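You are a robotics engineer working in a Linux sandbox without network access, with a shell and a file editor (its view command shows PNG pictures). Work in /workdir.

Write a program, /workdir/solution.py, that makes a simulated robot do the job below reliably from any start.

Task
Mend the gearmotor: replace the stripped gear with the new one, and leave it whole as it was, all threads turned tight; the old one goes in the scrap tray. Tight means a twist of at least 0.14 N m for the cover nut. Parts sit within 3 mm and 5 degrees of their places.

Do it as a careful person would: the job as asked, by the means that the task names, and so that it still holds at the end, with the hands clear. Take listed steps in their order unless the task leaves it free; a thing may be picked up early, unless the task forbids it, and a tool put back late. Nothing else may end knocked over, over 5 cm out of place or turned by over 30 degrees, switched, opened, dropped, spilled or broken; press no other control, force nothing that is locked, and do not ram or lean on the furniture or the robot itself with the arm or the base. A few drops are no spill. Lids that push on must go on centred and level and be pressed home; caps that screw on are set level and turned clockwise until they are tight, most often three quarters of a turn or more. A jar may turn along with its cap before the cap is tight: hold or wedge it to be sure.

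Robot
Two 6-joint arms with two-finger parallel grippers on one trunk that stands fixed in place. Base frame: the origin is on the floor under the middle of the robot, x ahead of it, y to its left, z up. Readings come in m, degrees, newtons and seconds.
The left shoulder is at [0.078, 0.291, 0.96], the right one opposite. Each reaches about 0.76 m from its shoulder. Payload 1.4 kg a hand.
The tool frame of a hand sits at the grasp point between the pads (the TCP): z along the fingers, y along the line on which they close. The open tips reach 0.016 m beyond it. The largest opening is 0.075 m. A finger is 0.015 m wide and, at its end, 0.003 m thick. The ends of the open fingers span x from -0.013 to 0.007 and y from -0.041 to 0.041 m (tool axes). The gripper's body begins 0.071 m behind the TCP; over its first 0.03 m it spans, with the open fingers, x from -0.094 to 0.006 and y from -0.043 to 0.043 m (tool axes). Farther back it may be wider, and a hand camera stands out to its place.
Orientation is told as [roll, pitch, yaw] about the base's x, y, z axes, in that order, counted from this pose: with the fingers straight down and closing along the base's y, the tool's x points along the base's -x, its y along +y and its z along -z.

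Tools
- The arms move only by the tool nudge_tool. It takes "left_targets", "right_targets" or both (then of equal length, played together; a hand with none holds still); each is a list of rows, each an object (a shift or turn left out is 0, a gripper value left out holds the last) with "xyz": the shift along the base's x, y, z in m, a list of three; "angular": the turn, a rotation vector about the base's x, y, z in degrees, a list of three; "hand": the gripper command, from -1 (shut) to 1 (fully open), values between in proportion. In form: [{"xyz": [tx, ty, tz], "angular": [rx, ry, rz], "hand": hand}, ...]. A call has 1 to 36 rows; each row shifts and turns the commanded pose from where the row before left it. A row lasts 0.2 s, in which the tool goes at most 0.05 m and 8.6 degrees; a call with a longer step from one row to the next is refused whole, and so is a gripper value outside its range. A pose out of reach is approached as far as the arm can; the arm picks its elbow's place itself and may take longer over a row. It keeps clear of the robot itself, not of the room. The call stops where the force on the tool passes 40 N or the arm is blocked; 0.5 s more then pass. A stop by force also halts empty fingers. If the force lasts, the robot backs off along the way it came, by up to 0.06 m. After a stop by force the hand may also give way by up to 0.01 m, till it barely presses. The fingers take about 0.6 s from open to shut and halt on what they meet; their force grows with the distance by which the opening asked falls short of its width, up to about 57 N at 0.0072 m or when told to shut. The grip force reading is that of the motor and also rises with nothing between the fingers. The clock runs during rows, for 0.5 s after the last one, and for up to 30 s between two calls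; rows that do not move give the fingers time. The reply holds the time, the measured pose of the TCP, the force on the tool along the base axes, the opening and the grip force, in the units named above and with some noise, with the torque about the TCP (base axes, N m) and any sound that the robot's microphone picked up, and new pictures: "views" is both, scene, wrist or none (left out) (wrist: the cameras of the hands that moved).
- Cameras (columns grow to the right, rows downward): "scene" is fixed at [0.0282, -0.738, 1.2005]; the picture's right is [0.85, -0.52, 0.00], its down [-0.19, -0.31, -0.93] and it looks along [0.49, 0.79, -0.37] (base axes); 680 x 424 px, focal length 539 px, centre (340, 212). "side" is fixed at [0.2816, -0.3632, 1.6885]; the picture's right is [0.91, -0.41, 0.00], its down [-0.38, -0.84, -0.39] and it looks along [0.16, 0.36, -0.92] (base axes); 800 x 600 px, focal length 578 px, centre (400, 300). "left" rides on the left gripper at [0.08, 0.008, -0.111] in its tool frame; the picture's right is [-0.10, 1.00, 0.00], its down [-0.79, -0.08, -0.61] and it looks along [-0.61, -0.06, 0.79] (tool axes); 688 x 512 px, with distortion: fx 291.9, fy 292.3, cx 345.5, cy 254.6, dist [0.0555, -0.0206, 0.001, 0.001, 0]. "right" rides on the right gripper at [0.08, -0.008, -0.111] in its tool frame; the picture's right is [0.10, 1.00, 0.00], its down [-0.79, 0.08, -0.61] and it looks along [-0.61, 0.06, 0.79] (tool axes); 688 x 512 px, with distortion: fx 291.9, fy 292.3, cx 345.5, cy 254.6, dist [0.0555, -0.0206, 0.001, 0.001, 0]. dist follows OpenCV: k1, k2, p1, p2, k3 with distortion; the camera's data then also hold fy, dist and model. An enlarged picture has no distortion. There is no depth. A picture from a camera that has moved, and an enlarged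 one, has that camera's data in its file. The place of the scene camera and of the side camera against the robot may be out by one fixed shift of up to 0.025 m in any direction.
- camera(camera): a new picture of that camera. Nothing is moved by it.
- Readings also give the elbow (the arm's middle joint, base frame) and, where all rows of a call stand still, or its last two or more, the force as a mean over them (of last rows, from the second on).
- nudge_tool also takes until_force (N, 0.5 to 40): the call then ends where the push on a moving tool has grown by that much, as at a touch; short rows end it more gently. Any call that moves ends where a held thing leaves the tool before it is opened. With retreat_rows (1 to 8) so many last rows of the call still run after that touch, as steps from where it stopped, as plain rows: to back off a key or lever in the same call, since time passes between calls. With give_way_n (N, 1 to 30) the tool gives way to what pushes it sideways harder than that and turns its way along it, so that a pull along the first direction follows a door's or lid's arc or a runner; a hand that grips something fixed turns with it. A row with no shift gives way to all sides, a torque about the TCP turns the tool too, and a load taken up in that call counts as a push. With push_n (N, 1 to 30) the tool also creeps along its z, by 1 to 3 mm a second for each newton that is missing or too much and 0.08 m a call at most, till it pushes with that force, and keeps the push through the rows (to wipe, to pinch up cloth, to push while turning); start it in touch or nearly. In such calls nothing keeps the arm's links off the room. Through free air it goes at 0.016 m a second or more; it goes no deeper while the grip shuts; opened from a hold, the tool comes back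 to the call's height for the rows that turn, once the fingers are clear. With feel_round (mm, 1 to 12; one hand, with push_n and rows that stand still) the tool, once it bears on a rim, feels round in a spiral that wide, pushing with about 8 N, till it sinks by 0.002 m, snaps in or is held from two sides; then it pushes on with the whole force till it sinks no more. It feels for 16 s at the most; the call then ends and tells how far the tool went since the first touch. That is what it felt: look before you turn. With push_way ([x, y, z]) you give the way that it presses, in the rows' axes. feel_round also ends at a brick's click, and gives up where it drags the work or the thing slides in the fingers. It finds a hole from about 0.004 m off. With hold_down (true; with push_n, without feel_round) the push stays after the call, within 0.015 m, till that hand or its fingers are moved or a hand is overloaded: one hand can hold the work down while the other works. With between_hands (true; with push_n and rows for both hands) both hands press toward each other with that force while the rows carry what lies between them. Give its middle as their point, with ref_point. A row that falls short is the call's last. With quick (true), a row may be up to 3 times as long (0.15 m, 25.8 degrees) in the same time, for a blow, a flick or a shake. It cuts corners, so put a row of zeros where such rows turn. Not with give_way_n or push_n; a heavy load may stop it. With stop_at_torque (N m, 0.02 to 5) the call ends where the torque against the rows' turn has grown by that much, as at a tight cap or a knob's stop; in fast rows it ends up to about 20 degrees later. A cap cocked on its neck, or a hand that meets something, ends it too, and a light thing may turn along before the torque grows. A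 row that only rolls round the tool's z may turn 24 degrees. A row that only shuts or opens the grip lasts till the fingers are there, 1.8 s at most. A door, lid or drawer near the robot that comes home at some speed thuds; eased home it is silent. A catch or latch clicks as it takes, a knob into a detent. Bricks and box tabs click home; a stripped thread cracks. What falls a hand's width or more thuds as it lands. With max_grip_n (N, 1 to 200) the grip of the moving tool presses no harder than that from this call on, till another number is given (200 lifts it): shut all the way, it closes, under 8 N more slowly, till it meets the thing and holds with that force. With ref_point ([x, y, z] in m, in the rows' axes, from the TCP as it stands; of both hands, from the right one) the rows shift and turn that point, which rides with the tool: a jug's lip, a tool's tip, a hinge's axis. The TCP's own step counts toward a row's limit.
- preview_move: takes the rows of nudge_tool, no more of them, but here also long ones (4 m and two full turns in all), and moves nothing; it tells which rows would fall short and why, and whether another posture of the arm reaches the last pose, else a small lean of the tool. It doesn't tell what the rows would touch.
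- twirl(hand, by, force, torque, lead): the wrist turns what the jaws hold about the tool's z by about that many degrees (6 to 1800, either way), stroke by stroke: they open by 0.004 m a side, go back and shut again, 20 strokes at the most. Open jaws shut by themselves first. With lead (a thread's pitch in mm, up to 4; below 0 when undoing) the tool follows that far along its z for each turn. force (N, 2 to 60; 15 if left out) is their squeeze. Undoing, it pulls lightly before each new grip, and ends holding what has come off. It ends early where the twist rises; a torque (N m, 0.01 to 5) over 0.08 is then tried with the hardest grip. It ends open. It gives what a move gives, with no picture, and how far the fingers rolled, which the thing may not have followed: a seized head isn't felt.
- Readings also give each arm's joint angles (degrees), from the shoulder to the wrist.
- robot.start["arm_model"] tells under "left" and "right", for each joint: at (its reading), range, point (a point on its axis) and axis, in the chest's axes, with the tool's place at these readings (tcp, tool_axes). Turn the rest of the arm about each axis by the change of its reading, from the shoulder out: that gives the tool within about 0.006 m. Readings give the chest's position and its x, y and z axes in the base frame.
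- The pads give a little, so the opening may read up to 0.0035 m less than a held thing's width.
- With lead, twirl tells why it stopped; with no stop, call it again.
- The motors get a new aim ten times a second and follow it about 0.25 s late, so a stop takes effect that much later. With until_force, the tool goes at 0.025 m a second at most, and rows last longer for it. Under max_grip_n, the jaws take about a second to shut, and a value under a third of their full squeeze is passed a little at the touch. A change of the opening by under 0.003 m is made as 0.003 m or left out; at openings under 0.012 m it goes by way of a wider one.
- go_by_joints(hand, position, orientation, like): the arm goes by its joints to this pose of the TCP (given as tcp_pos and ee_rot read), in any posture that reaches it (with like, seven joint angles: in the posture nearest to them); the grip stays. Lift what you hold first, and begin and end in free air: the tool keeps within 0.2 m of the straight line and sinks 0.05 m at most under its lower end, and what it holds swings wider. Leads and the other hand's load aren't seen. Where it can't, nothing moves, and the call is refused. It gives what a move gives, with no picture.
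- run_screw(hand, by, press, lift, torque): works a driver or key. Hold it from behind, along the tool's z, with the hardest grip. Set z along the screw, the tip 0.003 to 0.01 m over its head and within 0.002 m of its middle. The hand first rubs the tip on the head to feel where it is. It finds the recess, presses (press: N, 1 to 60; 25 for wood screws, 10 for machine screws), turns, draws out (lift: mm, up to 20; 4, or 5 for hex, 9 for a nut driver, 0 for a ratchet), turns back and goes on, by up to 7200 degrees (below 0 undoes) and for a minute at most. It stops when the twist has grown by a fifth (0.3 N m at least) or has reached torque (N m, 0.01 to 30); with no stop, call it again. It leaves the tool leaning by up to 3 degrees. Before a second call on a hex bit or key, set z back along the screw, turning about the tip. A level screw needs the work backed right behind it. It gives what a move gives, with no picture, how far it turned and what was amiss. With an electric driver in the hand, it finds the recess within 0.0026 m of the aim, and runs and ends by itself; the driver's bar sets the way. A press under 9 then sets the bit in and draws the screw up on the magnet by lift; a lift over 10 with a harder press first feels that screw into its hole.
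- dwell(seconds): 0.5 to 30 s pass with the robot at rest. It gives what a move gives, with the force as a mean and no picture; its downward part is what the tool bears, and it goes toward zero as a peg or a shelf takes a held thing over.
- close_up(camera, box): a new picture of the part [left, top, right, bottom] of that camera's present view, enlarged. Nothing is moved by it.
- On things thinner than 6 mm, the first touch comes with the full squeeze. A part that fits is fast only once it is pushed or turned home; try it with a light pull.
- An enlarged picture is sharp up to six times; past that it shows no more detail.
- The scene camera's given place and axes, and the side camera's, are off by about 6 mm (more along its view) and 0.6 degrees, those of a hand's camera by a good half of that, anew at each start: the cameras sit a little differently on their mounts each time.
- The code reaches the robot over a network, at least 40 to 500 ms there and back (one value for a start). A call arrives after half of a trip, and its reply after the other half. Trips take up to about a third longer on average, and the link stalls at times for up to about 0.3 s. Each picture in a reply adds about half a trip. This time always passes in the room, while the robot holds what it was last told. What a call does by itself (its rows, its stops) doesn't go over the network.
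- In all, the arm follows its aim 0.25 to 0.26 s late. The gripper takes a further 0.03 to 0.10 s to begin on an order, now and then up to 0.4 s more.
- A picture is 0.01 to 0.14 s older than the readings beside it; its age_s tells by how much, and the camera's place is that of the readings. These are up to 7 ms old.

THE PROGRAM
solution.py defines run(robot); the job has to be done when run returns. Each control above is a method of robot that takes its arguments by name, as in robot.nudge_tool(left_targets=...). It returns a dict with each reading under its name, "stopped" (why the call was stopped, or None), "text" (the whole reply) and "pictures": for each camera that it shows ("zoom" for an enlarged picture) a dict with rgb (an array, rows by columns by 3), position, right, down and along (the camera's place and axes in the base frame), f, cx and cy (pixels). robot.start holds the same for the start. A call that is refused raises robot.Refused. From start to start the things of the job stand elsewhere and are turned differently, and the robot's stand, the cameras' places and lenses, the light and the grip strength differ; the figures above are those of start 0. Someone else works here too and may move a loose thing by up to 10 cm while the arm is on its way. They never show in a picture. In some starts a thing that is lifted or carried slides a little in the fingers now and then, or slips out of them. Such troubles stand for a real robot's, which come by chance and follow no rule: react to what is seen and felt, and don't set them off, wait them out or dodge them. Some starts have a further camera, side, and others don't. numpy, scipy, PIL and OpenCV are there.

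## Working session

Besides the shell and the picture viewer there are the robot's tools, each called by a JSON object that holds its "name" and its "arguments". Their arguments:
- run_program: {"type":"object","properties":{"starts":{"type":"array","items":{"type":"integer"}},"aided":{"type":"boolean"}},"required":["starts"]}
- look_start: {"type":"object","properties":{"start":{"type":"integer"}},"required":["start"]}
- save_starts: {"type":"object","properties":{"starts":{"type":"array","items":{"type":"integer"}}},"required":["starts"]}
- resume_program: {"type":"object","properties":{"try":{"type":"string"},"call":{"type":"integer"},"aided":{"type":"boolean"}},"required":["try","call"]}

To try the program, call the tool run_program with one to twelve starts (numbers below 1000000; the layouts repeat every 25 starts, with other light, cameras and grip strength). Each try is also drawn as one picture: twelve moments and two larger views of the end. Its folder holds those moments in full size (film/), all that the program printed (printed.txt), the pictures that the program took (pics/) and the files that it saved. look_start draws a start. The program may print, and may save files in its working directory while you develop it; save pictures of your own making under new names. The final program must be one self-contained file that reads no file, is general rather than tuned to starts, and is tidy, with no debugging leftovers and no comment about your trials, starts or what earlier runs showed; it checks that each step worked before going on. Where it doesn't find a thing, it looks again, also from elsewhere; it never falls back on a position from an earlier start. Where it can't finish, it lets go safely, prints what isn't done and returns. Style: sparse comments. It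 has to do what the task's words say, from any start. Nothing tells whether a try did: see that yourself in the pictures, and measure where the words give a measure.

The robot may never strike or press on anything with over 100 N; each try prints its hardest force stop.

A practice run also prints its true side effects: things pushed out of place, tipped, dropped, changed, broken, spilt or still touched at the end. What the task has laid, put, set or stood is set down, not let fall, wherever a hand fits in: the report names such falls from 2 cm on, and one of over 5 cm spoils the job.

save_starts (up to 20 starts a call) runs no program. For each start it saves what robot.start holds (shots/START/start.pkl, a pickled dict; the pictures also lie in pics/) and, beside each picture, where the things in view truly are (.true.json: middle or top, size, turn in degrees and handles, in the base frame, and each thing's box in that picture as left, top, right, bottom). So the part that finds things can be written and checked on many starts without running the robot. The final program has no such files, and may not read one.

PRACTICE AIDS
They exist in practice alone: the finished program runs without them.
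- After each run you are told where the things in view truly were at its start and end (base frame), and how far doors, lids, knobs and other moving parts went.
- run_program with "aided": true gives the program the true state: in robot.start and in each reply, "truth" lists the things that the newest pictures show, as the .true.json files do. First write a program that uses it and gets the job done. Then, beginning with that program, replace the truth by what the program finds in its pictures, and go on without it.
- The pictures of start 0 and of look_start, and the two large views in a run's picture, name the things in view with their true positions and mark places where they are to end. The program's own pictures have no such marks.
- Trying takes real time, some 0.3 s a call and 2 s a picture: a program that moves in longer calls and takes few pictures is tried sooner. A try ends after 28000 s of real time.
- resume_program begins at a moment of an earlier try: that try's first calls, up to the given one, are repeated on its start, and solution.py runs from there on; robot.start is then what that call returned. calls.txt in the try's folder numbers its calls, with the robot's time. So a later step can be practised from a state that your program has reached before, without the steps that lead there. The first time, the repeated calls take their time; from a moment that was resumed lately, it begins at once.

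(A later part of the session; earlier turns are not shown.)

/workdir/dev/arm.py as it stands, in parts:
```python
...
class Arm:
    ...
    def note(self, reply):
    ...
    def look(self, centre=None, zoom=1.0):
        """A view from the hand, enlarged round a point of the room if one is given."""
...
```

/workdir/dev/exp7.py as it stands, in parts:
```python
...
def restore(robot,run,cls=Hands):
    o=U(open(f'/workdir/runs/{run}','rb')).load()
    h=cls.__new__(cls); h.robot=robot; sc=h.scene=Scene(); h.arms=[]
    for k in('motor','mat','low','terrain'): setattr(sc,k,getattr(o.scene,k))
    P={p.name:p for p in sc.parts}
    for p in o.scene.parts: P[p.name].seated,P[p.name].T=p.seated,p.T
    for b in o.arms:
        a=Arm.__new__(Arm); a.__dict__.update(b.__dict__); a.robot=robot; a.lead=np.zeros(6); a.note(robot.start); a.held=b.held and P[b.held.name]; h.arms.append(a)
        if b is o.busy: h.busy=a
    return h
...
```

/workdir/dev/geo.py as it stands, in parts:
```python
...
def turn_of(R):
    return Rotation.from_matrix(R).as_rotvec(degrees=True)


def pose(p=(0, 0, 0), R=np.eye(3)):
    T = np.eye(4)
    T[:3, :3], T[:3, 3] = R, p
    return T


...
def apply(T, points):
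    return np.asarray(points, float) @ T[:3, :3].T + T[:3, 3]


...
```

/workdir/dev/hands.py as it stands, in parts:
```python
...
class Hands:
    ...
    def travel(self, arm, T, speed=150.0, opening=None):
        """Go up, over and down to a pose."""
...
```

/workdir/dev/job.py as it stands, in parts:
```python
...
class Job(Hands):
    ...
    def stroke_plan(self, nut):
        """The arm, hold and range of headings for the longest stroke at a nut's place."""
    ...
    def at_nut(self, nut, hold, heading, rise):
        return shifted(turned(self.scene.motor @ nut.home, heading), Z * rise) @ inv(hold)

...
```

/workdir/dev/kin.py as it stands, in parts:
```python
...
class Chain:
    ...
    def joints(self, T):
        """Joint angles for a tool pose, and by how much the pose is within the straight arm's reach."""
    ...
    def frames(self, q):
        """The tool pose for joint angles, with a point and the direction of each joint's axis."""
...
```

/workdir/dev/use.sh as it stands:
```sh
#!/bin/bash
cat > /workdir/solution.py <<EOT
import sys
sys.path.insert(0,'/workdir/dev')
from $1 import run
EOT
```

{"name": "run_program", "arguments": {"starts": [16,0,23]}}

```text
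start 16: the program ran to its end; ended at 48 s after 29 calls; force stops 0; side effects: none; picture: runs/019_start16/film.png
truly, at the start (base frame, m): new gear middle [0.472, -0.338, 0.751], turned 100.0 degrees; black gear middle [0.51, -0.211, 0.807], turned -135.0 degrees; blue gear middle [0.491, -0.23, 0.814], turned -135.0 degrees; gold gear middle [0.472, -0.249, 0.821], turned -135.0 degrees; output gear middle [0.452, -0.27, 0.839], turned -135.0 degrees; gear cover plate middle [0.488, -0.233, 0.841], turned -135.0 degrees; cover nut middle [0.557, -0.164, 0.845], turned -135.0 degrees; cover nut middle [0.419, -0.303, 0.845], turned -135.0 degrees; stripped gear middle [0.528, -0.193, 0.8], turned -135.0 degrees; scrap tray top [0.219, -0.502, 0.744], turned -135.0 degrees; scrap tray middle [0.219, -0.502, 0.757], turned -135.0 degrees; leaflet middle [0.649, -0.478, 0.873], turned -149.0 degrees
truly, at the end (base frame, m): new gear middle [0.472, -0.338, 0.751], turned 100.0 degrees; black gear middle [0.51, -0.211, 0.807], turned -135.0 degrees; blue gear middle [0.491, -0.23, 0.814], turned -135.0 degrees; gold gear middle [0.472, -0.249, 0.821], turned -135.0 degrees; output gear middle [0.452, -0.27, 0.839], turned -135.0 degrees; gear cover plate middle [0.488, -0.233, 0.841], turned -135.0 degrees; cover nut middle [0.557, -0.164, 0.845], turned -135.0 degrees; cover nut middle [0.419, -0.303, 0.845], turned -135.0 degrees; stripped gear middle [0.528, -0.193, 0.8], turned -135.0 degrees; scrap tray top [0.219, -0.502, 0.744], turned -135.0 degrees; leaflet middle [0.649, -0.478, 0.873], turned -149.0 degrees; scrap tray middle [0.219, -0.502, 0.757], turned -135.0 degrees
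0 90 [([86.5, 90.1, -0.1], np.float64(0.8)), ([86.3, 90.1, 0.0], np.float64(1.8))] None ['120.0, -120.0]', '120.0, -120.0]']
-55 75 [([86.6, 75.1, -55.1], np.float64(2.5)), ([86.0, 75.0, -55.2], np.float64(0.6))] None [' [20.0, -60.0]', ' [20.0, -60.0]']
-55 90 [([86.8, 90.0, -55.0], np.float64(1.9)), ([86.2, 89.8, -55.0], np.float64(1.0))] None [' [20.0, -60.0]', ' [20.0, -60.0]']
-55 105 [([86.3, 104.9, -55.0], np.float64(0.7)), ([86.3, 104.8, -55.1], np.float64(3.9))] None ['[180.0, -60.0]', ' [30.0, -60.0]']
-105 75 [([86.4, 75.3, -105.0], np.float64(1.3)), ([85.9, 74.9, -104.8], np.float64(1.3))] None [' [20.0, -10.0]', ' [20.0, -10.0]']
-105 90 [([87.0, 89.9, -105.0], np.float64(1.9)), ([86.2, 89.7, -105.0], np.float64(1.9))] None [' [10.0, -10.0]', ' [10.0, -10.0]']
-105 105 [([86.3, 104.9, -105.2], np.float64(1.0)), ([86.4, 104.7, -105.2], np.float64(1.6))] None [' [20.0, -10.0]', ' [10.0, -10.0]']
0 90 [([86.5, 90.1, -0.2], np.float64(1.5)), ([86.2, 90.0, -0.2], np.float64(2.8))] None ['120.0, -120.0]', '120.0, -120.0]']
55 75 [([86.4, 75.0, 55.2], np.float64(2.9)), ([86.2, 74.9, 55.0], np.float64(1.8))] None ['[60.0, -180.0]', ' [60.0, -40.0]']
55 90 [([86.6, 89.7, 55.1], np.float64(0.8)), ([86.3, 89.7, 54.9], np.float64(1.0))] None [' [60.0, -20.0]', ' [60.0, -30.0]']
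55 105 [([86.4, 104.8, 55.0], np.float64(0.4)), ([86.5, 104.8, 54.8], np.float64(3.3))] None [' [60.0, -30.0]', ' [60.0, -20.0]']
105 75 [([86.7, 75.0, 105.0], np.float64(2.1)), ([86.0, 75.0, 104.8], np.float64(2.7))] None [' [10.0, -20.0]', ' [10.0, -10.0]']
105 90 [([86.7, 89.7, 105.3], np.float64(2.3)), ([86.1, 90.0, 104.9], np.float64(2.5))] None [' [10.0, -10.0]', ' [10.0, -20.0]']
105 105 [([86.6, 104.9, 104.8], np.float64(3.0)), ([86.3, 104.7, 104.8], np.float64(1.1))] None [' [10.0, -20.0]', ' [10.0, -20.0]']

start 0: the program ran to its end; ended at 57 s after 29 calls; force stops 0; side effects: none; picture: runs/019_start0/film.png
truly, at the start (base frame, m): new gear middle [0.375, -0.094, 0.747], turned 123.0 degrees; black gear middle [0.51, 0.111, 0.807], turned -90.0 degrees; blue gear middle [0.51, 0.085, 0.814], turned -90.0 degrees; gold gear middle [0.51, 0.058, 0.821], turned -90.0 degrees; output gear middle [0.51, 0.029, 0.839], turned -90.0 degrees; gear cover plate middle [0.51, 0.08, 0.841], turned -90.0 degrees; cover nut middle [0.51, 0.178, 0.845], turned -90.0 degrees; cover nut middle [0.51, -0.018, 0.845], turned -90.0 degrees; stripped gear middle [0.51, 0.137, 0.8], turned -90.0 degrees; scrap tray top [0.51, -0.3, 0.744], turned -90.0 degrees; scrap tray middle [0.51, -0.3, 0.757], turned -90.0 degrees
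truly, at the end (base frame, m): new gear middle [0.375, -0.094, 0.747], turned 123.0 degrees; black gear middle [0.51, 0.111, 0.807], turned -90.0 degrees; blue gear middle [0.51, 0.085, 0.814], turned -90.0 degrees; gold gear middle [0.51, 0.058, 0.821], turned -90.0 degrees; output gear middle [0.51, 0.029, 0.839], turned -90.0 degrees; gear cover plate middle [0.51, 0.08, 0.841], turned -90.0 degrees; cover nut middle [0.51, 0.178, 0.845], turned -90.0 degrees; cover nut middle [0.51, -0.018, 0.845], turned -90.0 degrees; stripped gear middle [0.51, 0.137, 0.8], turned -90.0 degrees; scrap tray top [0.51, -0.3, 0.744], turned -90.0 degrees; scrap tray middle [0.51, -0.3, 0.757], turned -90.0 degrees
0 90 [([86.6, 90.2, -0.3], np.float64(0.3)), ([85.3, 89.9, 0.2], np.float64(1.1))] None ['120.0, -120.0]', '120.0, -120.0]']
-55 75 [([87.1, 75.3, -55.1], np.float64(1.1)), ([85.2, 75.1, -54.8], np.float64(2.8))] None [' [20.0, -60.0]', ' [10.0, -60.0]']
-55 90 [([86.8, 90.0, -55.1], np.float64(1.9)), ([85.4, 89.8, -54.9], np.float64(2.3))] None [' [20.0, -60.0]', ' [20.0, -60.0]']
-55 105 [([86.6, 105.1, -54.9], np.float64(3.2)), ([85.4, 104.8, -54.7], np.float64(0.9))] None ['[180.0, -60.0]', '[180.0, -60.0]']
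-105 75 [([86.8, 75.2, -105.2], np.float64(1.1)), ([85.3, 75.0, -104.7], np.float64(2.7))] None [' [20.0, -10.0]', ' [10.0, -10.0]']
-105 90 [([86.8, 90.1, -105.2], np.float64(1.2)), ([85.3, 89.9, -104.9], np.float64(3.1))] None [' [10.0, -10.0]', ' [10.0, -10.0]']
-105 105 [([86.5, 105.1, -104.9], np.float64(0.6)), ([85.4, 104.8, -104.9], np.float64(1.0))] None [' [10.0, -10.0]', ' [10.0, -10.0]']
0 90 [([86.7, 90.2, -0.4], np.float64(2.4)), ([85.3, 90.0, 0.2], np.float64(2.3))] None ['120.0, -120.0]', '120.0, -120.0]']
55 75 [([87.1, 74.9, 55.2], np.float64(1.8)), ([85.3, 74.9, 55.2], np.float64(2.9))] None [' [60.0, -20.0]', ' [60.0, -20.0]']
55 90 [([86.7, 89.9, 55.0], np.float64(1.6)), ([85.4, 89.7, 55.2], np.float64(2.2))] None [' [60.0, -20.0]', ' [60.0, -20.0]']
55 105 [([86.5, 104.9, 55.1], np.float64(1.7)), ([85.5, 104.8, 55.0], np.float64(2.1))] None [' [60.0, -20.0]', ' [60.0, -20.0]']
105 75 [([86.4, 75.2, 105.2], np.float64(2.2)), ([85.2, 75.0, 104.9], np.float64(2.0))] None [' [10.0, -20.0]', ' [10.0, -10.0]']
105 90 [([86.1, 89.9, 105.3], np.float64(2.4)), ([85.4, 90.0, 104.4], np.float64(3.7))] None [' [10.0, -20.0]', ' [10.0, -20.0]']
105 105 [([86.4, 105.1, 105.0], np.float64(3.7)), ([85.3, 105.0, 104.9], np.float64(1.0))] None [' [10.0, -10.0]', ' [10.0, -20.0]']

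start 23: the program ran to its end; ended at 53 s after 29 calls; force stops 0; side effects: none; picture: runs/019_start23/film.png
truly, at the start (base frame, m): new gear middle [0.45, -0.101, 0.752], turned 2.0 degrees; black gear middle [0.51, 0.061, 0.807], turned -90.0 degrees; blue gear middle [0.51, 0.035, 0.814], turned -90.0 degrees; gold gear middle [0.51, 0.008, 0.821], turned -90.0 degrees; output gear middle [0.51, -0.021, 0.839], turned -90.0 degrees; gear cover plate middle [0.51, 0.03, 0.841], turned -90.0 degrees; cover nut middle [0.51, 0.128, 0.845], turned -90.0 degrees; cover nut middle [0.51, -0.068, 0.845], turned -90.0 degrees; stripped gear middle [0.51, 0.087, 0.8], turned -90.0 degrees; scrap tray top [0.51, -0.35, 0.744], turned -90.0 degrees; scrap tray middle [0.51, -0.35, 0.757], turned -90.0 degrees
truly, at the end (base frame, m): new gear middle [0.45, -0.101, 0.752], turned 2.0 degrees; black gear middle [0.51, 0.061, 0.807], turned -90.0 degrees; blue gear middle [0.51, 0.035, 0.814], turned -90.0 degrees; gold gear middle [0.51, 0.008, 0.821], turned -90.0 degrees; output gear middle [0.51, -0.021, 0.839], turned -90.0 degrees; gear cover plate middle [0.51, 0.03, 0.841], turned -90.0 degrees; cover nut middle [0.51, 0.128, 0.845], turned -90.0 degrees; cover nut middle [0.51, -0.068, 0.845], turned -90.0 degrees; stripped gear middle [0.51, 0.087, 0.8], turned -90.0 degrees; scrap tray top [0.51, -0.35, 0.744], turned -90.0 degrees; scrap tray middle [0.51, -0.35, 0.757], turned -90.0 degrees
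0 90 [([86.7, 89.9, 0.1], np.float64(1.5)), ([86.5, 90.1, -0.2], np.float64(2.0))] None ['120.0, -120.0]', '120.0, -120.0]']
-55 75 [([86.8, 75.2, -55.0], np.float64(0.9)), ([86.7, 75.0, -54.9], np.float64(1.8))] None [' [20.0, -60.0]', ' [20.0, -60.0]']
-55 90 [([86.8, 90.0, -55.2], np.float64(0.6)), ([86.7, 90.1, -55.0], np.float64(3.2))] None [' [10.0, -60.0]', ' [30.0, -60.0]']
-55 105 [([86.3, 104.9, -55.1], np.float64(1.1)), ([86.7, 104.9, -54.9], np.float64(3.3))] None ['[180.0, -60.0]', ' [30.0, -60.0]']
-105 75 [([87.0, 75.0, -105.0], np.float64(2.6)), ([86.9, 75.0, -105.0], np.float64(0.6))] None [' [10.0, -10.0]', ' [10.0, -10.0]']
-105 90 [([86.9, 90.0, -105.2], np.float64(1.5)), ([87.1, 90.1, -105.0], np.float64(1.2))] None [' [10.0, -10.0]', ' [10.0, -10.0]']
-105 105 [([86.8, 105.0, -105.2], np.float64(2.2)), ([87.0, 105.0, -105.1], np.float64(1.7))] None [' [10.0, -10.0]', ' [10.0, -10.0]']
0 90 [([86.8, 90.0, -0.2], np.float64(2.0)), ([86.4, 90.1, -0.2], np.float64(2.0))] None ['120.0, -120.0]', '120.0, -120.0]']
55 75 [([86.9, 75.0, 55.1], np.float64(3.0)), ([86.8, 75.0, 54.9], np.float64(0.2))] None [' [60.0, -30.0]', ' [60.0, -40.0]']
55 90 [([87.1, 89.8, 54.8], np.float64(2.7)), ([87.1, 89.9, 54.9], np.float64(0.9))] None [' [60.0, -20.0]', ' [60.0, -20.0]']
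55 105 [([86.8, 104.8, 54.9], np.float64(3.2)), ([86.7, 105.0, 55.0], np.float64(1.2))] None [' [60.0, -20.0]', ' [60.0, -10.0]']
105 75 [([86.5, 74.9, 105.2], np.float64(2.5)), ([86.8, 75.0, 104.8], np.float64(0.9))] None [' [10.0, -10.0]', ' [10.0, -10.0]']
105 90 [([87.2, 89.8, 105.0], np.float64(1.6)), ([86.5, 89.8, 105.0], np.float64(3.4))] None [' [10.0, -10.0]', ' [10.0, -10.0]']
105 105 [([87.1, 104.9, 104.9], np.float64(0.8)), ([86.3, 104.7, 104.9], np.float64(2.3))] None [' [10.0, -10.0]', ' [10.0, -10.0]']
```

```bash
cd /workdir; cat > dev/exp15.py <<'E'
from exp7 import *
def run(robot):
    h=restore(robot,'017_start16/state.pkl',Job); sc=h.scene
    nut=sc.nuts[0]; arm,hold,low,high=h.stroke_plan(nut); print(low,high)
    real=robot.nudge_tool; C=[arm.command.copy()]
    class R:
        def __getattr__(s,k): return getattr(robot,k)
        def nudge_tool(s,right_targets,**o):
            print(robot.preview_move(right_targets=right_targets)['text'])
            n=len(right_targets)
            for k in range(0,n,4):
                r=real(right_targets=right_targets[k:k+4],**o)
                for row in right_targets[k:k+4]:
                    if 'xyz' in row: C[0]=pose(C[0][:3,3]+1000*np.array(row['xyz']),rot(row['angular'])@C[0][:3,:3])
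                    print('       row',arm.chain.joints(C[0])[0])
                arm.note(r); print(k,r['time'],'q',arm.q,'F',arm.force,[l for l in r['text'].split('\n') if not l.startswith(('left_','right_','chest','time'))])
            return r
    arm.robot=R()
    try: h.travel(arm,h.at_nut(nut,hold,high,25),opening=30)
    except Exception: traceback.print_exc()
E
bash dev/use.sh exp15
```

```text
(no output)
```

{"name": "resume_program", "arguments": {"try": "017_start16", "call": 34}}

```text
start 16: the program crashed; ended at 36 s after 0 calls; force stops 0; side effects: none; picture: runs/020_start16/film.png
truly, at the start (base frame, m): new gear middle [0.472, -0.338, 0.751], turned 100.0 degrees; black gear middle [0.51, -0.211, 0.807], turned -135.0 degrees; blue gear middle [0.491, -0.23, 0.814], turned -135.0 degrees; gold gear middle [0.472, -0.249, 0.821], turned -135.0 degrees; output gear middle [0.452, -0.27, 0.839], turned -135.0 degrees; gear cover plate middle [0.488, -0.233, 0.841], turned -135.0 degrees; cover nut middle [0.557, -0.164, 0.845], turned -135.0 degrees; cover nut middle [0.419, -0.303, 0.845], turned -135.0 degrees; stripped gear middle [0.528, -0.193, 0.8], turned -135.0 degrees; scrap tray top [0.219, -0.502, 0.744], turned -135.0 degrees; scrap tray middle [0.219, -0.502, 0.757], turned -135.0 degrees; leaflet middle [0.649, -0.478, 0.873], turned -149.0 degrees
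truly, at the end (base frame, m): new gear middle [0.472, -0.338, 0.751], turned 100.0 degrees; black gear middle [0.51, -0.211, 0.807], turned -135.0 degrees; blue gear middle [0.491, -0.23, 0.814], turned -135.0 degrees; gold gear middle [0.472, -0.249, 0.821], turned -135.0 degrees; output gear middle [0.452, -0.27, 0.839], turned -135.0 degrees; gear cover plate middle [0.488, -0.233, 0.841], turned -135.0 degrees; cover nut middle [0.557, -0.164, 0.845], turned -135.0 degrees; cover nut middle [0.419, -0.303, 0.845], turned -135.0 degrees; stripped gear middle [0.528, -0.193, 0.8], turned -135.0 degrees; scrap tray top [0.219, -0.502, 0.744], turned -135.0 degrees; scrap tray middle [0.219, -0.502, 0.757], turned -135.0 degrees; leaflet middle [0.649, -0.478, 0.873], turned -149.0 degrees
Traceback (most recent call last):
  File "/workdir/dev/exp15.py", line 4, in run
    nut=sc.nuts[0]; arm,hold,low,high=h.stroke_plan(nut); print(low,high)
                                      ~~~~~~~~~~~~~^^^^^
  File "/workdir/dev/job.py", line 75, in stroke_plan
    options.append((run[-1] - run[0] - 2 * pitch + 20 * (arm is self.busy), arm, hold, run[0], run[-1]))
                                                                ^^^^^^^^^
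AttributeError: 'Job' object has no attribute 'busy'
```

```bash
cd /workdir; sed -i 's/h=cls.__new__(cls); h.robot=robot;/h=cls.__new__(cls); h.robot=robot; h.busy=None;/' dev/exp7.py
```

```text
(no output)
```

{"name": "resume_program", "arguments": {"try": "017_start16", "call": 34}}

```text
start 16: the program ran to its end; ended at 47 s after 9 calls; force stops 0; side effects: none; picture: runs/021_start16/film.png
truly, at the start (base frame, m): new gear middle [0.472, -0.338, 0.751], turned 100.0 degrees; black gear middle [0.51, -0.211, 0.807], turned -135.0 degrees; blue gear middle [0.491, -0.23, 0.814], turned -135.0 degrees; gold gear middle [0.472, -0.249, 0.821], turned -135.0 degrees; output gear middle [0.452, -0.27, 0.839], turned -135.0 degrees; gear cover plate middle [0.488, -0.233, 0.841], turned -135.0 degrees; cover nut middle [0.557, -0.164, 0.845], turned -135.0 degrees; cover nut middle [0.419, -0.303, 0.845], turned -135.0 degrees; stripped gear middle [0.528, -0.193, 0.8], turned -135.0 degrees; scrap tray top [0.219, -0.502, 0.744], turned -135.0 degrees; scrap tray middle [0.219, -0.502, 0.757], turned -135.0 degrees; leaflet middle [0.649, -0.478, 0.873], turned -149.0 degrees
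truly, at the end (base frame, m): new gear middle [0.472, -0.338, 0.751], turned 100.0 degrees; black gear middle [0.51, -0.211, 0.807], turned -135.0 degrees; blue gear middle [0.491, -0.23, 0.814], turned -135.0 degrees; gold gear middle [0.472, -0.249, 0.821], turned -135.0 degrees; output gear middle [0.452, -0.27, 0.839], turned -135.0 degrees; gear cover plate middle [0.488, -0.233, 0.841], turned -135.0 degrees; cover nut middle [0.557, -0.164, 0.845], turned -135.0 degrees; cover nut middle [0.419, -0.303, 0.845], turned -135.0 degrees; stripped gear middle [0.528, -0.193, 0.8], turned -135.0 degrees; scrap tray top [0.219, -0.502, 0.744], turned -135.0 degrees; leaflet middle [0.649, -0.478, 0.873], turned -149.0 degrees
row [ -5.64  25.1   80.23  69.27  96.03 -49.1 ]
       row [ -4.18  27.37  77.82  69.63  96.48 -53.01]
       row [ -2.62  29.52  75.49  69.98  96.94 -56.82]
       row [ -1.15  31.8   72.9   70.5   97.39 -60.73]
12 41.9 q [ -1.24  32.12  71.98  71.09  97.06 -60.29] F [-2.8  0.2 -0.5] ["right joints allow a turn about the tool's z of: [190.0, -50.0]"]
       row [  0.38  33.9   70.48  70.99  97.84 -64.48]
       row [  1.82  36.15  67.77  71.67  98.28 -68.32]
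       row [  3.31  38.18  65.31  72.26  98.72 -71.96]
       row [  4.71  40.38  62.52  73.07  99.15 -75.69]
16 43.2 q [  4.69  40.17  62.13  73.25  98.87 -75.28] F [0.9 0.2 0.2] ["right joints allow a turn about the tool's z of: [200.0, -40.0]"]
       row [  6.12  42.3   60.07  73.74  99.57 -79.16]
       row [  7.46  44.42  57.25  74.64  99.97 -82.71]
       row [  8.78  46.24  54.86  75.37 100.37 -85.98]
       row [ 10.05  48.26  52.05  76.34 100.75 -89.31]
20 44.6 q [ 10.01  47.83  52.11  76.27 100.26 -89.11] F [-3.7 -0.8 -1.1] ["right joints allow a turn about the tool's z of: [40.0, -20.0]"]
       row [ 12.44  51.87  46.99  78.1  101.46 -95.39]
       row [  14.6    55.24   42.1    79.9   102.11 -100.92]
       row [  16.53   58.37   37.42   81.71  102.69 -105.85]
       row [  16.39   58.04   37.7    81.43  102.42 -105.7 ]
24 46.0 q [  16.35   58.     37.95   80.34  102.16 -105.3 ] F [-3.3 -1.3 -1.2] ["right joints allow a turn about the tool's z of: [10.0, -10.0]"]
       row [  16.77   59.74   35.17   83.06  101.57 -104.69]
       row [  16.97   61.07   32.96   84.37  101.07 -103.94]
       row [  17.11   62.11   31.2    85.41  100.72 -103.4 ]
28 47.1 q [  16.98   62.19   31.03   78.72  100.84 -103.67] F [-5.  -2.6 -2.1] ["right joints allow a turn about the tool's z of: [0.0, -10.0]"]
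   follow: ['time: 47.1', "right joints allow a turn about the tool's z of: [0.0, -10.0]"] q [  16.98   62.19   31.03   78.72  100.84 -103.67] cmd [  17.11   62.11   31.2    85.41  100.72 -103.4 ] [-28.04  -7.77  -3.59]
Traceback (most recent call last):
  File "/workdir/dev/exp15.py", line 19, in run
    try: h.travel(arm,h.at_nut(nut,hold,high,25),opening=30)
         ~~~~~~~~^^^^^^^^^^^^^^^^^^^^^^^^^^^^^^^^^^^^^^^^^^^
  File "/workdir/dev/hands.py", line 50, in travel
    arm.follow(steps + last, rest=0)
    ~~~~~~~~~~^^^^^^^^^^^^^^^^^^^^^^
  File "/workdir/dev/arm.py", line 131, in follow
    raise Trouble(self.reply['stopped'] or f'the {self.side} arm fell short')
arm.Trouble: the right arm fell short
```

```bash
cd /workdir; head -5 runs/021_start16/printed.txt; cat > dev/exp15.py <<'E'
from exp7 import *
def run(robot):
    h=restore(robot,'017_start16/state.pkl',Job); sc=h.scene
    nut=sc.nuts[0]; arm,hold,low,high=h.stroke_plan(nut); print(low,high)
    def goq(q,n=2):
        q0=arm.chain.joints(arm.command)[0]; rs=[]
        for s in np.arange(1,n+1)/n:
            T=arm.chain.frames(q0+(np.array(q)-q0)*s)[0]
            rs.append({'xyz':((T-arm.command)[:3,3]/1000).tolist(),'angular':turn_of(T[:3,:3]@arm.command[:3,:3].T).tolist()}); arm.command=T
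        arm.note(robot.nudge_tool(right_targets=rs+[{}]*2)); print(arm.reply['time'],'cmd',q,'err',arm.q-q,'F',arm.force,'T',arm.torque,'tips',apply(inv(sc.motor),arm.tips))
    goq([10,45,52,76,100,-90],30)
    goq([16.4,55,37.7,81.4,102.4,-105.7],6)
    for q in ([16.4,58,37.7,81.4,102.4,-105.7],[16.8,59.7,35.2,83,101.6,-104.7],[17,61,33,84.4,101,-104],[17.1,62.1,31.2,85.4,100.7,-103.4]): goq(q)
    arm.note(robot.dwell(seconds=2)); print(arm.q,arm.force); arm.look()
    robot.camera(camera='scene')
    for q in ([17.1,59,31.2,85.4,100.7,-103.4],[17.1,56,31.2,85.4,100.7,-103.4],[17.1,59,31.2,85.4,100.7,-103.4],[17.1,62.1,31.2,85.4,100.7,-103.4]): goq(q)
    arm.look()
E
```

```text
-89.60523721690734 120.39476278309266
every row is in reach
       row [-25.03  -3.42 102.3   72.92  90.    -0.03]
       row [-22.96  -0.31 100.57  71.56  90.85  -5.1 ]
       row [-20.79   2.84  98.73  70.53  91.5  -10.63]
```

{"name": "resume_program", "arguments": {"try": "017_start16", "call": 34}}

```text
start 16: the program ran to its end; ended at 59 s after 14 calls; force stops 0; side effects: none; picture: runs/022_start16/film.png
truly, at the start (base frame, m): new gear middle [0.472, -0.338, 0.751], turned 100.0 degrees; black gear middle [0.51, -0.211, 0.807], turned -135.0 degrees; blue gear middle [0.491, -0.23, 0.814], turned -135.0 degrees; gold gear middle [0.472, -0.249, 0.821], turned -135.0 degrees; output gear middle [0.452, -0.27, 0.839], turned -135.0 degrees; gear cover plate middle [0.488, -0.233, 0.841], turned -135.0 degrees; cover nut middle [0.557, -0.164, 0.845], turned -135.0 degrees; cover nut middle [0.419, -0.303, 0.845], turned -135.0 degrees; stripped gear middle [0.528, -0.193, 0.8], turned -135.0 degrees; scrap tray top [0.219, -0.502, 0.744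], turned -135.0 degrees; scrap tray middle [0.219, -0.502, 0.757], turned -135.0 degrees; leaflet middle [0.649, -0.478, 0.873], turned -149.0 degrees
truly, at the end (base frame, m): new gear middle [0.472, -0.338, 0.751], turned 100.0 degrees; black gear middle [0.51, -0.211, 0.807], turned -135.0 degrees; blue gear middle [0.491, -0.23, 0.814], turned -135.0 degrees; gold gear middle [0.472, -0.249, 0.821], turned -135.0 degrees; output gear middle [0.452, -0.27, 0.839], turned -135.0 degrees; gear cover plate middle [0.488, -0.233, 0.841], turned -135.0 degrees; cover nut middle [0.557, -0.164, 0.845], turned -135.0 degrees; cover nut middle [0.419, -0.303, 0.845], turned -135.0 degrees; stripped gear middle [0.528, -0.193, 0.8], turned -135.0 degrees; scrap tray top [0.219, -0.502, 0.744], turned -135.0 degrees; leaflet middle [0.649, -0.478, 0.873], turned -149.0 degrees
-89.60523721690734 120.39476278309266
43.3 cmd [10, 45, 52, 76, 100, -90] err [-0.27 -0.26 -0.08 -0.08 -0.03  0.13] F [-2.1  0.2 -0.4] T [ 0.01 -0.01 -0.03] tips [-37.52  39.78 177.79]
45.5 cmd [16.4, 55, 37.7, 81.4, 102.4, -105.7] err [-0.24 -0.14  0.06 -0.95 -0.16  0.08] F [-3.9 -1.1 -1.8] T [ 0.01 -0.07  0.02] tips [-103.99    6.27  160.24]
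46.8 cmd [16.4, 58, 37.7, 81.4, 102.4, -105.7] err [-0.14 -0.34  0.04 -0.7  -0.04  0.07] F [-0.8  0.6  0.6] T [-0.01  0.02 -0.03] tips [-100.56    2.92  136.5 ]
48.2 cmd [16.8, 59.7, 35.2, 83, 101.6, -104.7] err [-0.13  0.53 -0.92 -3.23  0.34 -0.07] F [-4.  -1.7 -0.9] T [ 0.05 -0.18  0.03] tips [-113.21    7.51  130.74]
49.5 cmd [17, 61, 33, 84.4, 101, -104] err [-0.13  0.18 -0.94 -4.91  0.15 -0.24] F [-1.2  0.1 -0.6] T [ 0.06 -0.22  0.02] tips [-119.78   12.01  133.16]
50.9 cmd [17.1, 62.1, 31.2, 85.4, 100.7, -103.4] err [-0.23  0.24 -1.01 -6.9   0.44 -0.49] F [-2.6 -2.  -1.3] T [ 0.08 -0.27  0.01] tips [-128.04   16.57  132.33]
[  16.89   62.38   30.1    78.55  101.14 -103.88] [-2.7 -0.8 -0.3]
55.1 cmd [17.1, 59, 31.2, 85.4, 100.7, -103.4] err [-0.21  1.4  -2.04 -6.86  0.11 -0.04] F [ 3.6  1.1 -0.1] T [ 0.12 -0.3   0.  ] tips [-132.68   20.23  155.03]
56.4 cmd [17.1, 56, 31.2, 85.4, 100.7, -103.4] err [-0.09  1.51 -1.83 -7.48  0.1  -0.04] F [-2.6 -1.7 -2.2] T [ 0.08 -0.34  0.06] tips [-137.41   21.56  180.96]
57.8 cmd [17.1, 59, 31.2, 85.4, 100.7, -103.4] err [-0.05  0.19  0.   -6.35  0.08 -0.17] F [-1.2 -0.5 -1.7] T [ 0.09 -0.27  0.01] tips [-126.39   15.27  155.25]
59.1 cmd [17.1, 62.1, 31.2, 85.4, 100.7, -103.4] err [-0.08 -0.21 -0.63 -6.48  0.05 -0.07] F [-2.4 -1.4 -0.6] T [ 0.06 -0.28  0.02] tips [-125.49   15.22  134.35]
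```

```bash
cd /workdir; cat > dev/exp15.py <<'E'
from exp7 import *
def run(robot):
    h=restore(robot,'017_start16/state.pkl',Job); sc=h.scene; arm=h.arms[1]
    def goq(q):
        q0=arm.chain.joints(arm.command)[0]; rs=[]; n=int(np.abs(q-q0).max()/4)+1
        for s in np.arange(1,n+1)/n:
            T=arm.chain.frames(q0+(np.array(q)-q0)*s)[0]
            rs.append({'xyz':((T-arm.command)[:3,3]/1000).tolist(),'angular':turn_of(T[:3,:3]@arm.command[:3,:3].T).tolist()}); arm.command=T
        arm.note(robot.nudge_tool(right_targets=rs+[{}])); print('cmd',q,'err',arm.q-q,'F',arm.force,'T',arm.torque)
    print('bend',arm.chain.bend)
    goq([10,45,52,76,90,0])
    for tilt,roll in ((90,0),(101,0),(90,-104),(101,-104),(79,-104),(101,-60),(79,104)):
        for p in ((84,70) if tilt==101 and roll==-104 else (84,)):
            for el in (45,35,30,24): goq([17,54,el,p,tilt,roll])
E
```

```text
(no output)
```

{"name": "resume_program", "arguments": {"try": "017_start16", "call": 34}}

```text
start 16: the program crashed; ended at 85 s after 30 calls; force stops 0; side effects: none; picture: runs/023_start16/film.png
truly, at the start (base frame, m): new gear middle [0.472, -0.338, 0.751], turned 100.0 degrees; black gear middle [0.51, -0.211, 0.807], turned -135.0 degrees; blue gear middle [0.491, -0.23, 0.814], turned -135.0 degrees; gold gear middle [0.472, -0.249, 0.821], turned -135.0 degrees; output gear middle [0.452, -0.27, 0.839], turned -135.0 degrees; gear cover plate middle [0.488, -0.233, 0.841], turned -135.0 degrees; cover nut middle [0.557, -0.164, 0.845], turned -135.0 degrees; cover nut middle [0.419, -0.303, 0.845], turned -135.0 degrees; stripped gear middle [0.528, -0.193, 0.8], turned -135.0 degrees; scrap tray top [0.219, -0.502, 0.744],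 turned -135.0 degrees; scrap tray middle [0.219, -0.502, 0.757], turned -135.0 degrees; leaflet middle [0.649, -0.478, 0.873], turned -149.0 degrees
truly, at the end (base frame, m): new gear middle [0.472, -0.338, 0.751], turned 100.0 degrees; black gear middle [0.51, -0.211, 0.807], turned -135.0 degrees; blue gear middle [0.491, -0.23, 0.814], turned -135.0 degrees; gold gear middle [0.472, -0.249, 0.821], turned -135.0 degrees; output gear middle [0.452, -0.27, 0.839], turned -135.0 degrees; gear cover plate middle [0.488, -0.233, 0.841], turned -135.0 degrees; cover nut middle [0.557, -0.164, 0.845], turned -135.0 degrees; cover nut middle [0.419, -0.303, 0.845], turned -135.0 degrees; stripped gear middle [0.528, -0.193, 0.8], turned -135.0 degrees; scrap tray top [0.219, -0.502, 0.744], turned -135.0 degrees; leaflet middle [0.649, -0.478, 0.873], turned -149.0 degrees
 0.8  0.  -0.3] T [ 0.05 -0.18 -0.01]
cmd [17, 54, 30, 84, 101, -104] err [-0.05  0.38 -0.95 -5.55 -0.15 -0.12] F [-3.3 -1.  -1.8] T [ 0.08 -0.27 -0.01]
cmd [17, 54, 24, 84, 101, -104] err [ 0.01  1.76 -1.26 -8.99 -0.17  0.07] F [-6.7 -2.  -5.5] T [ 0.13 -0.49  0.  ]
cmd [17, 54, 45, 70, 101, -104] err [ 0.08  0.31 -0.84  0.25 -0.04  0.09] F [3.5 0.3 1.3] T [0.01 0.04 0.02]
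cmd [17, 54, 35, 70, 101, -104] err [ 0.04 -0.61  1.29 -0.62 -0.1   0.06] F [-2.2 -0.1  0. ] T [ 0.01 -0.02  0.01]
cmd [17, 54, 30, 70, 101, -104] err [-0.03  0.95 -1.01  0.77 -0.04 -0.09] F [1.6 0.7 0.4] T [ 0.   -0.01  0.02]
cmd [17, 54, 24, 70, 101, -104] err [ 0.09  2.19 -2.56  1.91 -0.16  0.03] F [-4.1 -1.8 -2.3] T [-0.02 -0.08  0.02]
cmd [17, 54, 45, 84, 79, -104] err [ 0.17  2.5  -3.29 -1.59  0.33  0.11] F [ 4.1  0.6 -0.2] T [ 0.09 -0.12  0.02]
cmd [17, 54, 35, 84, 79, -104] err [ 0.3   0.21 -0.09 -3.03  0.03  0.13] F [-0.9 -0.7 -1.7] T [ 0.02 -0.1   0.04]
cmd [17, 54, 30, 84, 79, -104] err [ 0.28  1.56 -2.92 -6.41  0.07  0.23] F [-3.3 -1.6 -2.1] T [ 0.11 -0.36 -0.02]
cmd [17, 54, 24, 84, 79, -104] err [ 0.19  4.71 -4.91 -5.5   0.01  0.18] F [-6.7 -1.9 -3.5] T [ 0.16 -0.39 -0.01]
cmd [17, 54, 45, 84, 101, -60] err [ 0.01  0.89 -3.15 -1.83 -0.54 -0.15] F [2.1 1.1 0.2] T [ 0.   -0.1  -0.01]
cmd [17, 54, 35, 84, 101, -60] err [-0.01  1.68 -2.06 -4.52 -0.16 -0.19] F [-3.2 -0.7 -1.9] T [ 0.06 -0.26 -0.02]
cmd [17, 54, 30, 84, 101, -60] err [ 0.11  1.07 -2.2  -5.51 -0.18  0.03] F [-3.  -1.3 -2.3] T [ 0.1  -0.29  0.03]
cmd [17, 54, 24, 84, 101, -60] err [ 0.05  6.37 -4.34 -6.25 -0.12 -0.  ] F [-6.2 -2.  -4.7] T [ 0.14 -0.4  -0.01]
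Traceback (most recent call last):
  File "/workdir/dev/exp15.py", line 14, in run
    for el in (45,35,30,24): goq([17,54,el,p,tilt,roll])
                             ~~~^^^^^^^^^^^^^^^^^^^^^^^^
  File "/workdir/dev/exp15.py", line 9, in goq
    arm.note(robot.nudge_tool(right_targets=rs+[{}])); print('cmd',q,'err',arm.q-q,'F',arm.force,'T',arm.torque)
             ~~~~~~~~~~~~~~~~^^^^^^^^^^^^^^^^^^^^^^^
Refused: the rows must be a list of 1 to 36 entries
```

```bash
cd /workdir; head -18 runs/023_start16/printed.txt
```

```text
bend 13.766792949609481
cmd [10, 45, 52, 76, 90, 0] err [-0.22 -1.01  1.55 -1.14  0.19  0.08] F [-2.1 -0.1 -0.6] T [-0.01  0.   -0.01]
cmd [17, 54, 45, 84, 90, 0] err [-0.19 -1.24  1.65 -1.41  0.2  -0.09] F [-1.2 -1.1 -0.7] T [ 0.   -0.03  0.01]
cmd [17, 54, 35, 84, 90, 0] err [-0.16 -0.45  0.95 -3.1   0.21 -0.06] F [3.9 1.2 0. ] T [ 0.   -0.06  0.  ]
cmd [17, 54, 30, 84, 90, 0] err [ 0.04 -0.57  0.27 -5.    0.12 -0.06] F [-3.7 -1.1 -2.2] T [ 0.07 -0.2   0.03]
cmd [17, 54, 24, 84, 90, 0] err [-0.2   1.26 -2.7  -9.26  0.1   0.  ] F [-6.  -1.9 -3.7] T [ 0.16 -0.47 -0.03]
cmd [17, 54, 45, 84, 101, 0] err [-0.16 -0.03 -1.69 -1.69 -0.2   0.04] F [-0.5  0.2  0.5] T [ 0.01 -0.1  -0.04]
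cmd [17, 54, 35, 84, 101, 0] err [-0.05 -0.05  0.29 -3.13 -0.09 -0.05] F [-1.6 -0.7 -2.3] T [ 0.03 -0.11 -0.04]
cmd [17, 54, 30, 84, 101, 0] err [-0.    0.64 -0.5  -5.34 -0.1  -0.  ] F [-3.3 -1.3 -2.2] T [ 0.11 -0.23  0.01]
cmd [17, 54, 24, 84, 101, 0] err [ 0.07  0.09 -0.77 -9.21 -0.19 -0.03] F [-6.7 -2.  -3.3] T [ 0.13 -0.43  0.01]
cmd [17, 54, 45, 84, 90, -104] err [ 0.07  0.64 -1.46 -1.86  0.44  0.26] F [-3.1 -0.3 -1. ] T [ 0.06 -0.1  -0.01]
cmd [17, 54, 35, 84, 90, -104] err [-0.02  0.82 -1.1  -3.43 -0.01 -0.06] F [2.6 1.2 0.5] T [ 0.08 -0.13 -0.02]
cmd [17, 54, 30, 84, 90, -104] err [-0.03  0.73 -1.86 -6.1   0.   -0.09] F [-4.1 -2.  -2.8] T [ 0.06 -0.32 -0.02]
cmd [17, 54, 24, 84, 90, -104] err [ 0.12  1.79  0.26 -8.8   0.02 -0.01] F [-4.1 -0.4 -4.5] T [ 0.13 -0.37  0.01]
cmd [17, 54, 45, 84, 101, -104] err [-0.04  0.54 -2.65 -1.87 -0.23 -0.02] F [2.8 1.6 0.9] T [ 0.02 -0.14  0.  ]
cmd [17, 54, 35, 84, 101, -104] err [-0.04  1.05 -2.19 -3.37 -0.23 -0.15] F [ 0.8  0.  -0.3] T [ 0.05 -0.18 -0.01]
cmd [17, 54, 30, 84, 101, -104] err [-0.05  0.38 -0.95 -5.55 -0.15 -0.12] F [-3.3 -1.  -1.8] T [ 0.08 -0.27 -0.01]
cmd [17, 54, 24, 84, 101, -104] err [ 0.01  1.76 -1.26 -8.99 -0.17  0.07] F [-6.7 -2.  -5.5] T [ 0.13 -0.49  0.  ]
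```

```bash
cd /workdir; cat dev/exp5.py dev/t_find.py dev/t_plan.py; cat shots/0/pics/*side*.true.json | head -c 1500
```

```text
from job import *
import time,pickle,traceback
np.set_printoptions(suppress=True,linewidth=200,precision=2)
def dump(h,name='state.pkl'):
    for s in SHOTS:
        for v in s['views']: v.image=None
    keep=[(a.robot,a.reply) for a in h.arms]; r=h.robot; h.robot=None
    for a in h.arms: a.robot=None
    pickle.dump(h,open(name,'wb'))
    for a,(x,_) in zip(h.arms,keep): a.robot=x
    h.robot=r
    pickle.dump(dict(log=LOG,shots=SHOTS),open('log.pkl','wb'))
def run(robot):
    t0=time.time(); h=Hands(robot); sc=h.scene
    try:
        h.survey(); print('real',time.time()-t0)
        home=sc.motor@sc.cover.home
        _,ca,cp=h.choose(sc.cover,[home]); cspot=sc.cover.T=h.spot(sc.cover,[(ca,cp)],home[:3,3]); print('cover spot',apply(inv(sc.motor),cspot[:3,3]))
        for n in sc.nuts:
            arm,pitch=h.unscrew(n)
            sc.cover.seated=False; T=h.spot(n,[(arm,pitch)],(sc.motor@n.home)[:3,3]); sc.cover.seated=True
            h.set_down(arm,T,pitch); print('real',time.time()-t0)
        h.take(ca,sc.cover,cp); h.set_down(ca,cspot,cp); print('real',time.time()-t0)
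        for g in sc.gears[::-1]+[sc.old]:
            home=sc.where(g); _,arm,pitch=h.choose(g,[home]); T=h.spot(g,[(arm,pitch)],home[:3,3])
            h.take(arm,g,pitch); h.set_down(arm,T,pitch); print('real',time.time()-t0)
        for u,hd in((-50,0),(50,0),(0,-60),(0,60)):
            T=hand_at(apply(sc.motor,[u,-10,135]),hd,10)
            if arm.slack(T)>2: h.travel(arm,T,opening=60); sc.fix(arm,h.snap(arm,apply(sc.motor,[u,0,70]),'open',2.5))
    except Exception: traceback.print_exc()
    dump(h)
from scene import *
from dbg import load
import pickle,json,time,glob,sys
np.set_printoptions(suppress=True,linewidth=200,precision=2)
print(untwist(pose([0,0,100])@twist(np.array([0,0,0,1.,0,0]))@pose([0,0,-100])), pose_spread(np.diag([0,0,0,1.,0,0]),100*Z)[:,3])
class R: pass
def setup(s):
    D=f'/workdir/runs/008_start{s}'; d=pickle.load(open(D+'/survey.pkl','rb')); r=R(); r.start=d['start']
    sc=Scene(); arms=[Arm(r,k) for k in('left','right')]; V={}
    for a,f in zip(arms,sorted(glob.glob(D+'/pics/*zoom.png'))):
        V[a]=[]
        for sh in d['shots']:
            if sh['side']==a.side:
                v=View(sh['pic'],a.whole.gain); v.balance(); v.q=sh['q']; v.width=sh['width']; V[a].append(v)
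        z=load(f); z.image=(z.image*a.whole.gain).astype(np.float32); z.width=75.; a.calibrate([z])
    for a in arms: t=time.time(); print(s,a.side,sc.anchor(a,V[a]),sc.motor[:3,3] if sc.motor is not None else None,time.time()-t)
    for a in arms:
        for v in V[a]: sc.fix(a,[v])
        for v in V[a]:
            if a.anchored: sc.chart(v,a.eye(v))
        print(a.error)
    sc.raise_terrain()
    return sc,arms,V
if __name__=='__main__':
    ims=[]
    for s in [0,2,5,6,9,13,16,17,18,19,23,24]:
        sc,arms,V=setup(s)
        im=np.zeros(sc.mat.shape+(3,),np.uint8); im[sc.mat]=(0,110,0)
        for p in sc.terrain:
            i,j=((p[:2]-sc.cells[0,0,:2])/4).round().astype(int); im[i,j]=(255-min(255,int((p[2]-740)*3)),60,min(255,int(60+(p[2]-740)*2)))
        ims.append(cv2.resize(im[::-1,::-1],None,fx=1.6,fy=1.6,interpolation=0))
    cv2.imwrite('/tmp/m.png',np.vstack([np.hstack(ims[i:i+3]) for i in range(0,12,3)]))
    pickle.dump(LOG,open('/tmp/log.pkl','wb'))
from job import *
import t_find,time,scene,io,contextlib
np.set_printoptions(suppress=True,linewidth=200,precision=0)
for s in [0,2,5,6,9,16,17,18,19,23,24]:
    with contextlib.redirect_stdout(io.StringIO()): sc,arms,V=t_find.setup(s)
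    h=Hands.__new__(Hands); h.scene,h.arms,h.busy=sc,arms,None
    print('== start',s,sc.motor[:3,3]); t=time.time()
    home=sc.motor@sc.cover.home
    m,ca,cp=h.choose(sc.cover,[home])
    if m<0: print('NO COVER'); continue
    cspot=sc.cover.T=h.spot(sc.cover,[(ca,cp)],home[:3,3]); print('cover',ca.side,cp,apply(inv(sc.motor),cspot[:3,3]),yaw_of(cspot[:3,0]),time.time()-t)
    for n in sc.nuts:
        arm,pitch,lo,hi=h.stroke_plan(n); h.busy=arm
        sc.cover.seated=False; n.T=h.spot(n,[(arm,pitch)],(sc.motor@n.home)[:3,3]); sc.cover.seated=True; n.seated=False
        print(n.name,arm.side,pitch,round(lo),round(hi),apply(inv(sc.motor),n.T[:3,3]),time.time()-t)
    sc.cover.seated=False
    for g in sc.gears[::-1]+[sc.old]:
        home=sc.where(g)
        with contextlib.redirect_stdout(io.StringIO()): m,arm,pitch=h.choose(g,[home])
        h.busy=arm;g.T=h.spot(g,[(arm,pitch)],home[:3,3]); H=h.way(arm,g,home,pitch)[1]; g.seated=False; H2=h.way(arm,g,g.T,pitch)[1]
        print(g.name,round(m,2),arm.side,pitch,round(yaw_of(-H[:3,0])),apply(inv(sc.motor),g.T[:3,3]),round(yaw_of(-H2[:3,0])),round(time.time()-t,1))
{"time_s": 0.0, "things": [{"name": "new gear", "centre": [0.375, -0.094, 0.747], "size": [0.036, 0.036, 0.015], "yaw": 123.0, "tilt": 0, "foot_top_z": [0.74, 0.755], "box": [376, 357, 399, 379]}, {"name": "black gear", "centre": [0.51, 0.111, 0.807], "size": [0.038, 0.038, 0.015], "yaw": -90.0, "tilt": 0, "foot_top_z": [0.8, 0.815], "box": [397, 220, 405, 236]}, {"name": "blue gear", "centre": [0.51, 0.085, 0.814], "size": [0.04, 0.04, 0.015], "yaw": -90.0, "tilt": 0, "foot_top_z": [0.807, 0.822], "box": [403, 230, 411, 247]}, {"name": "gold gear", "centre": [0.51, 0.058, 0.821], "size": [0.041, 0.041, 0.015], "yaw": -90.0, "tilt": 0, "foot_top_z": [0.814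, 0.829], "box": [409, 240, 434, 258]}, {"name": "output gear", "centre": [0.51, 0.029, 0.839], "size": [0.043, 0.043, 0.036], "yaw": -90.0, "tilt": 0, "foot_top_z": [0.821, 0.857], "box": [416, 249, 442, 271]}, {"name": "gear cover plate", "centre": [0.51, 0.08, 0.841], "size": [0.216, 0.028, 0.016], "yaw": -90.0, "tilt": 0, "foot_top_z": [0.833, 0.849], "box": [383, 180, 452, 288]}, {"name": "cover nut", "centre": [0.51, 0.178, 0.845], "size": [0.02, 0.02, 0.013], "yaw": -90.0, "tilt": 0, "foot_top_z": [0.839, 0.852], "box": [387, 178, 398, 191]}, {"name": "cover nut", "centre": [0.51, -0.018, 0.845], "size": [0.02, 0.02, 0.013], "yaw": -90.0, "tilt": 0, "foot_top_z": [0.839, 0.852], "box": [436, 269, 448, 283]}, {"name": "stripped gear", "centre": [0.51, 0.137, 0.8], "size": [0.036, 0.036, 0.015], "yaw": -90.0, "tilt": 0,
```

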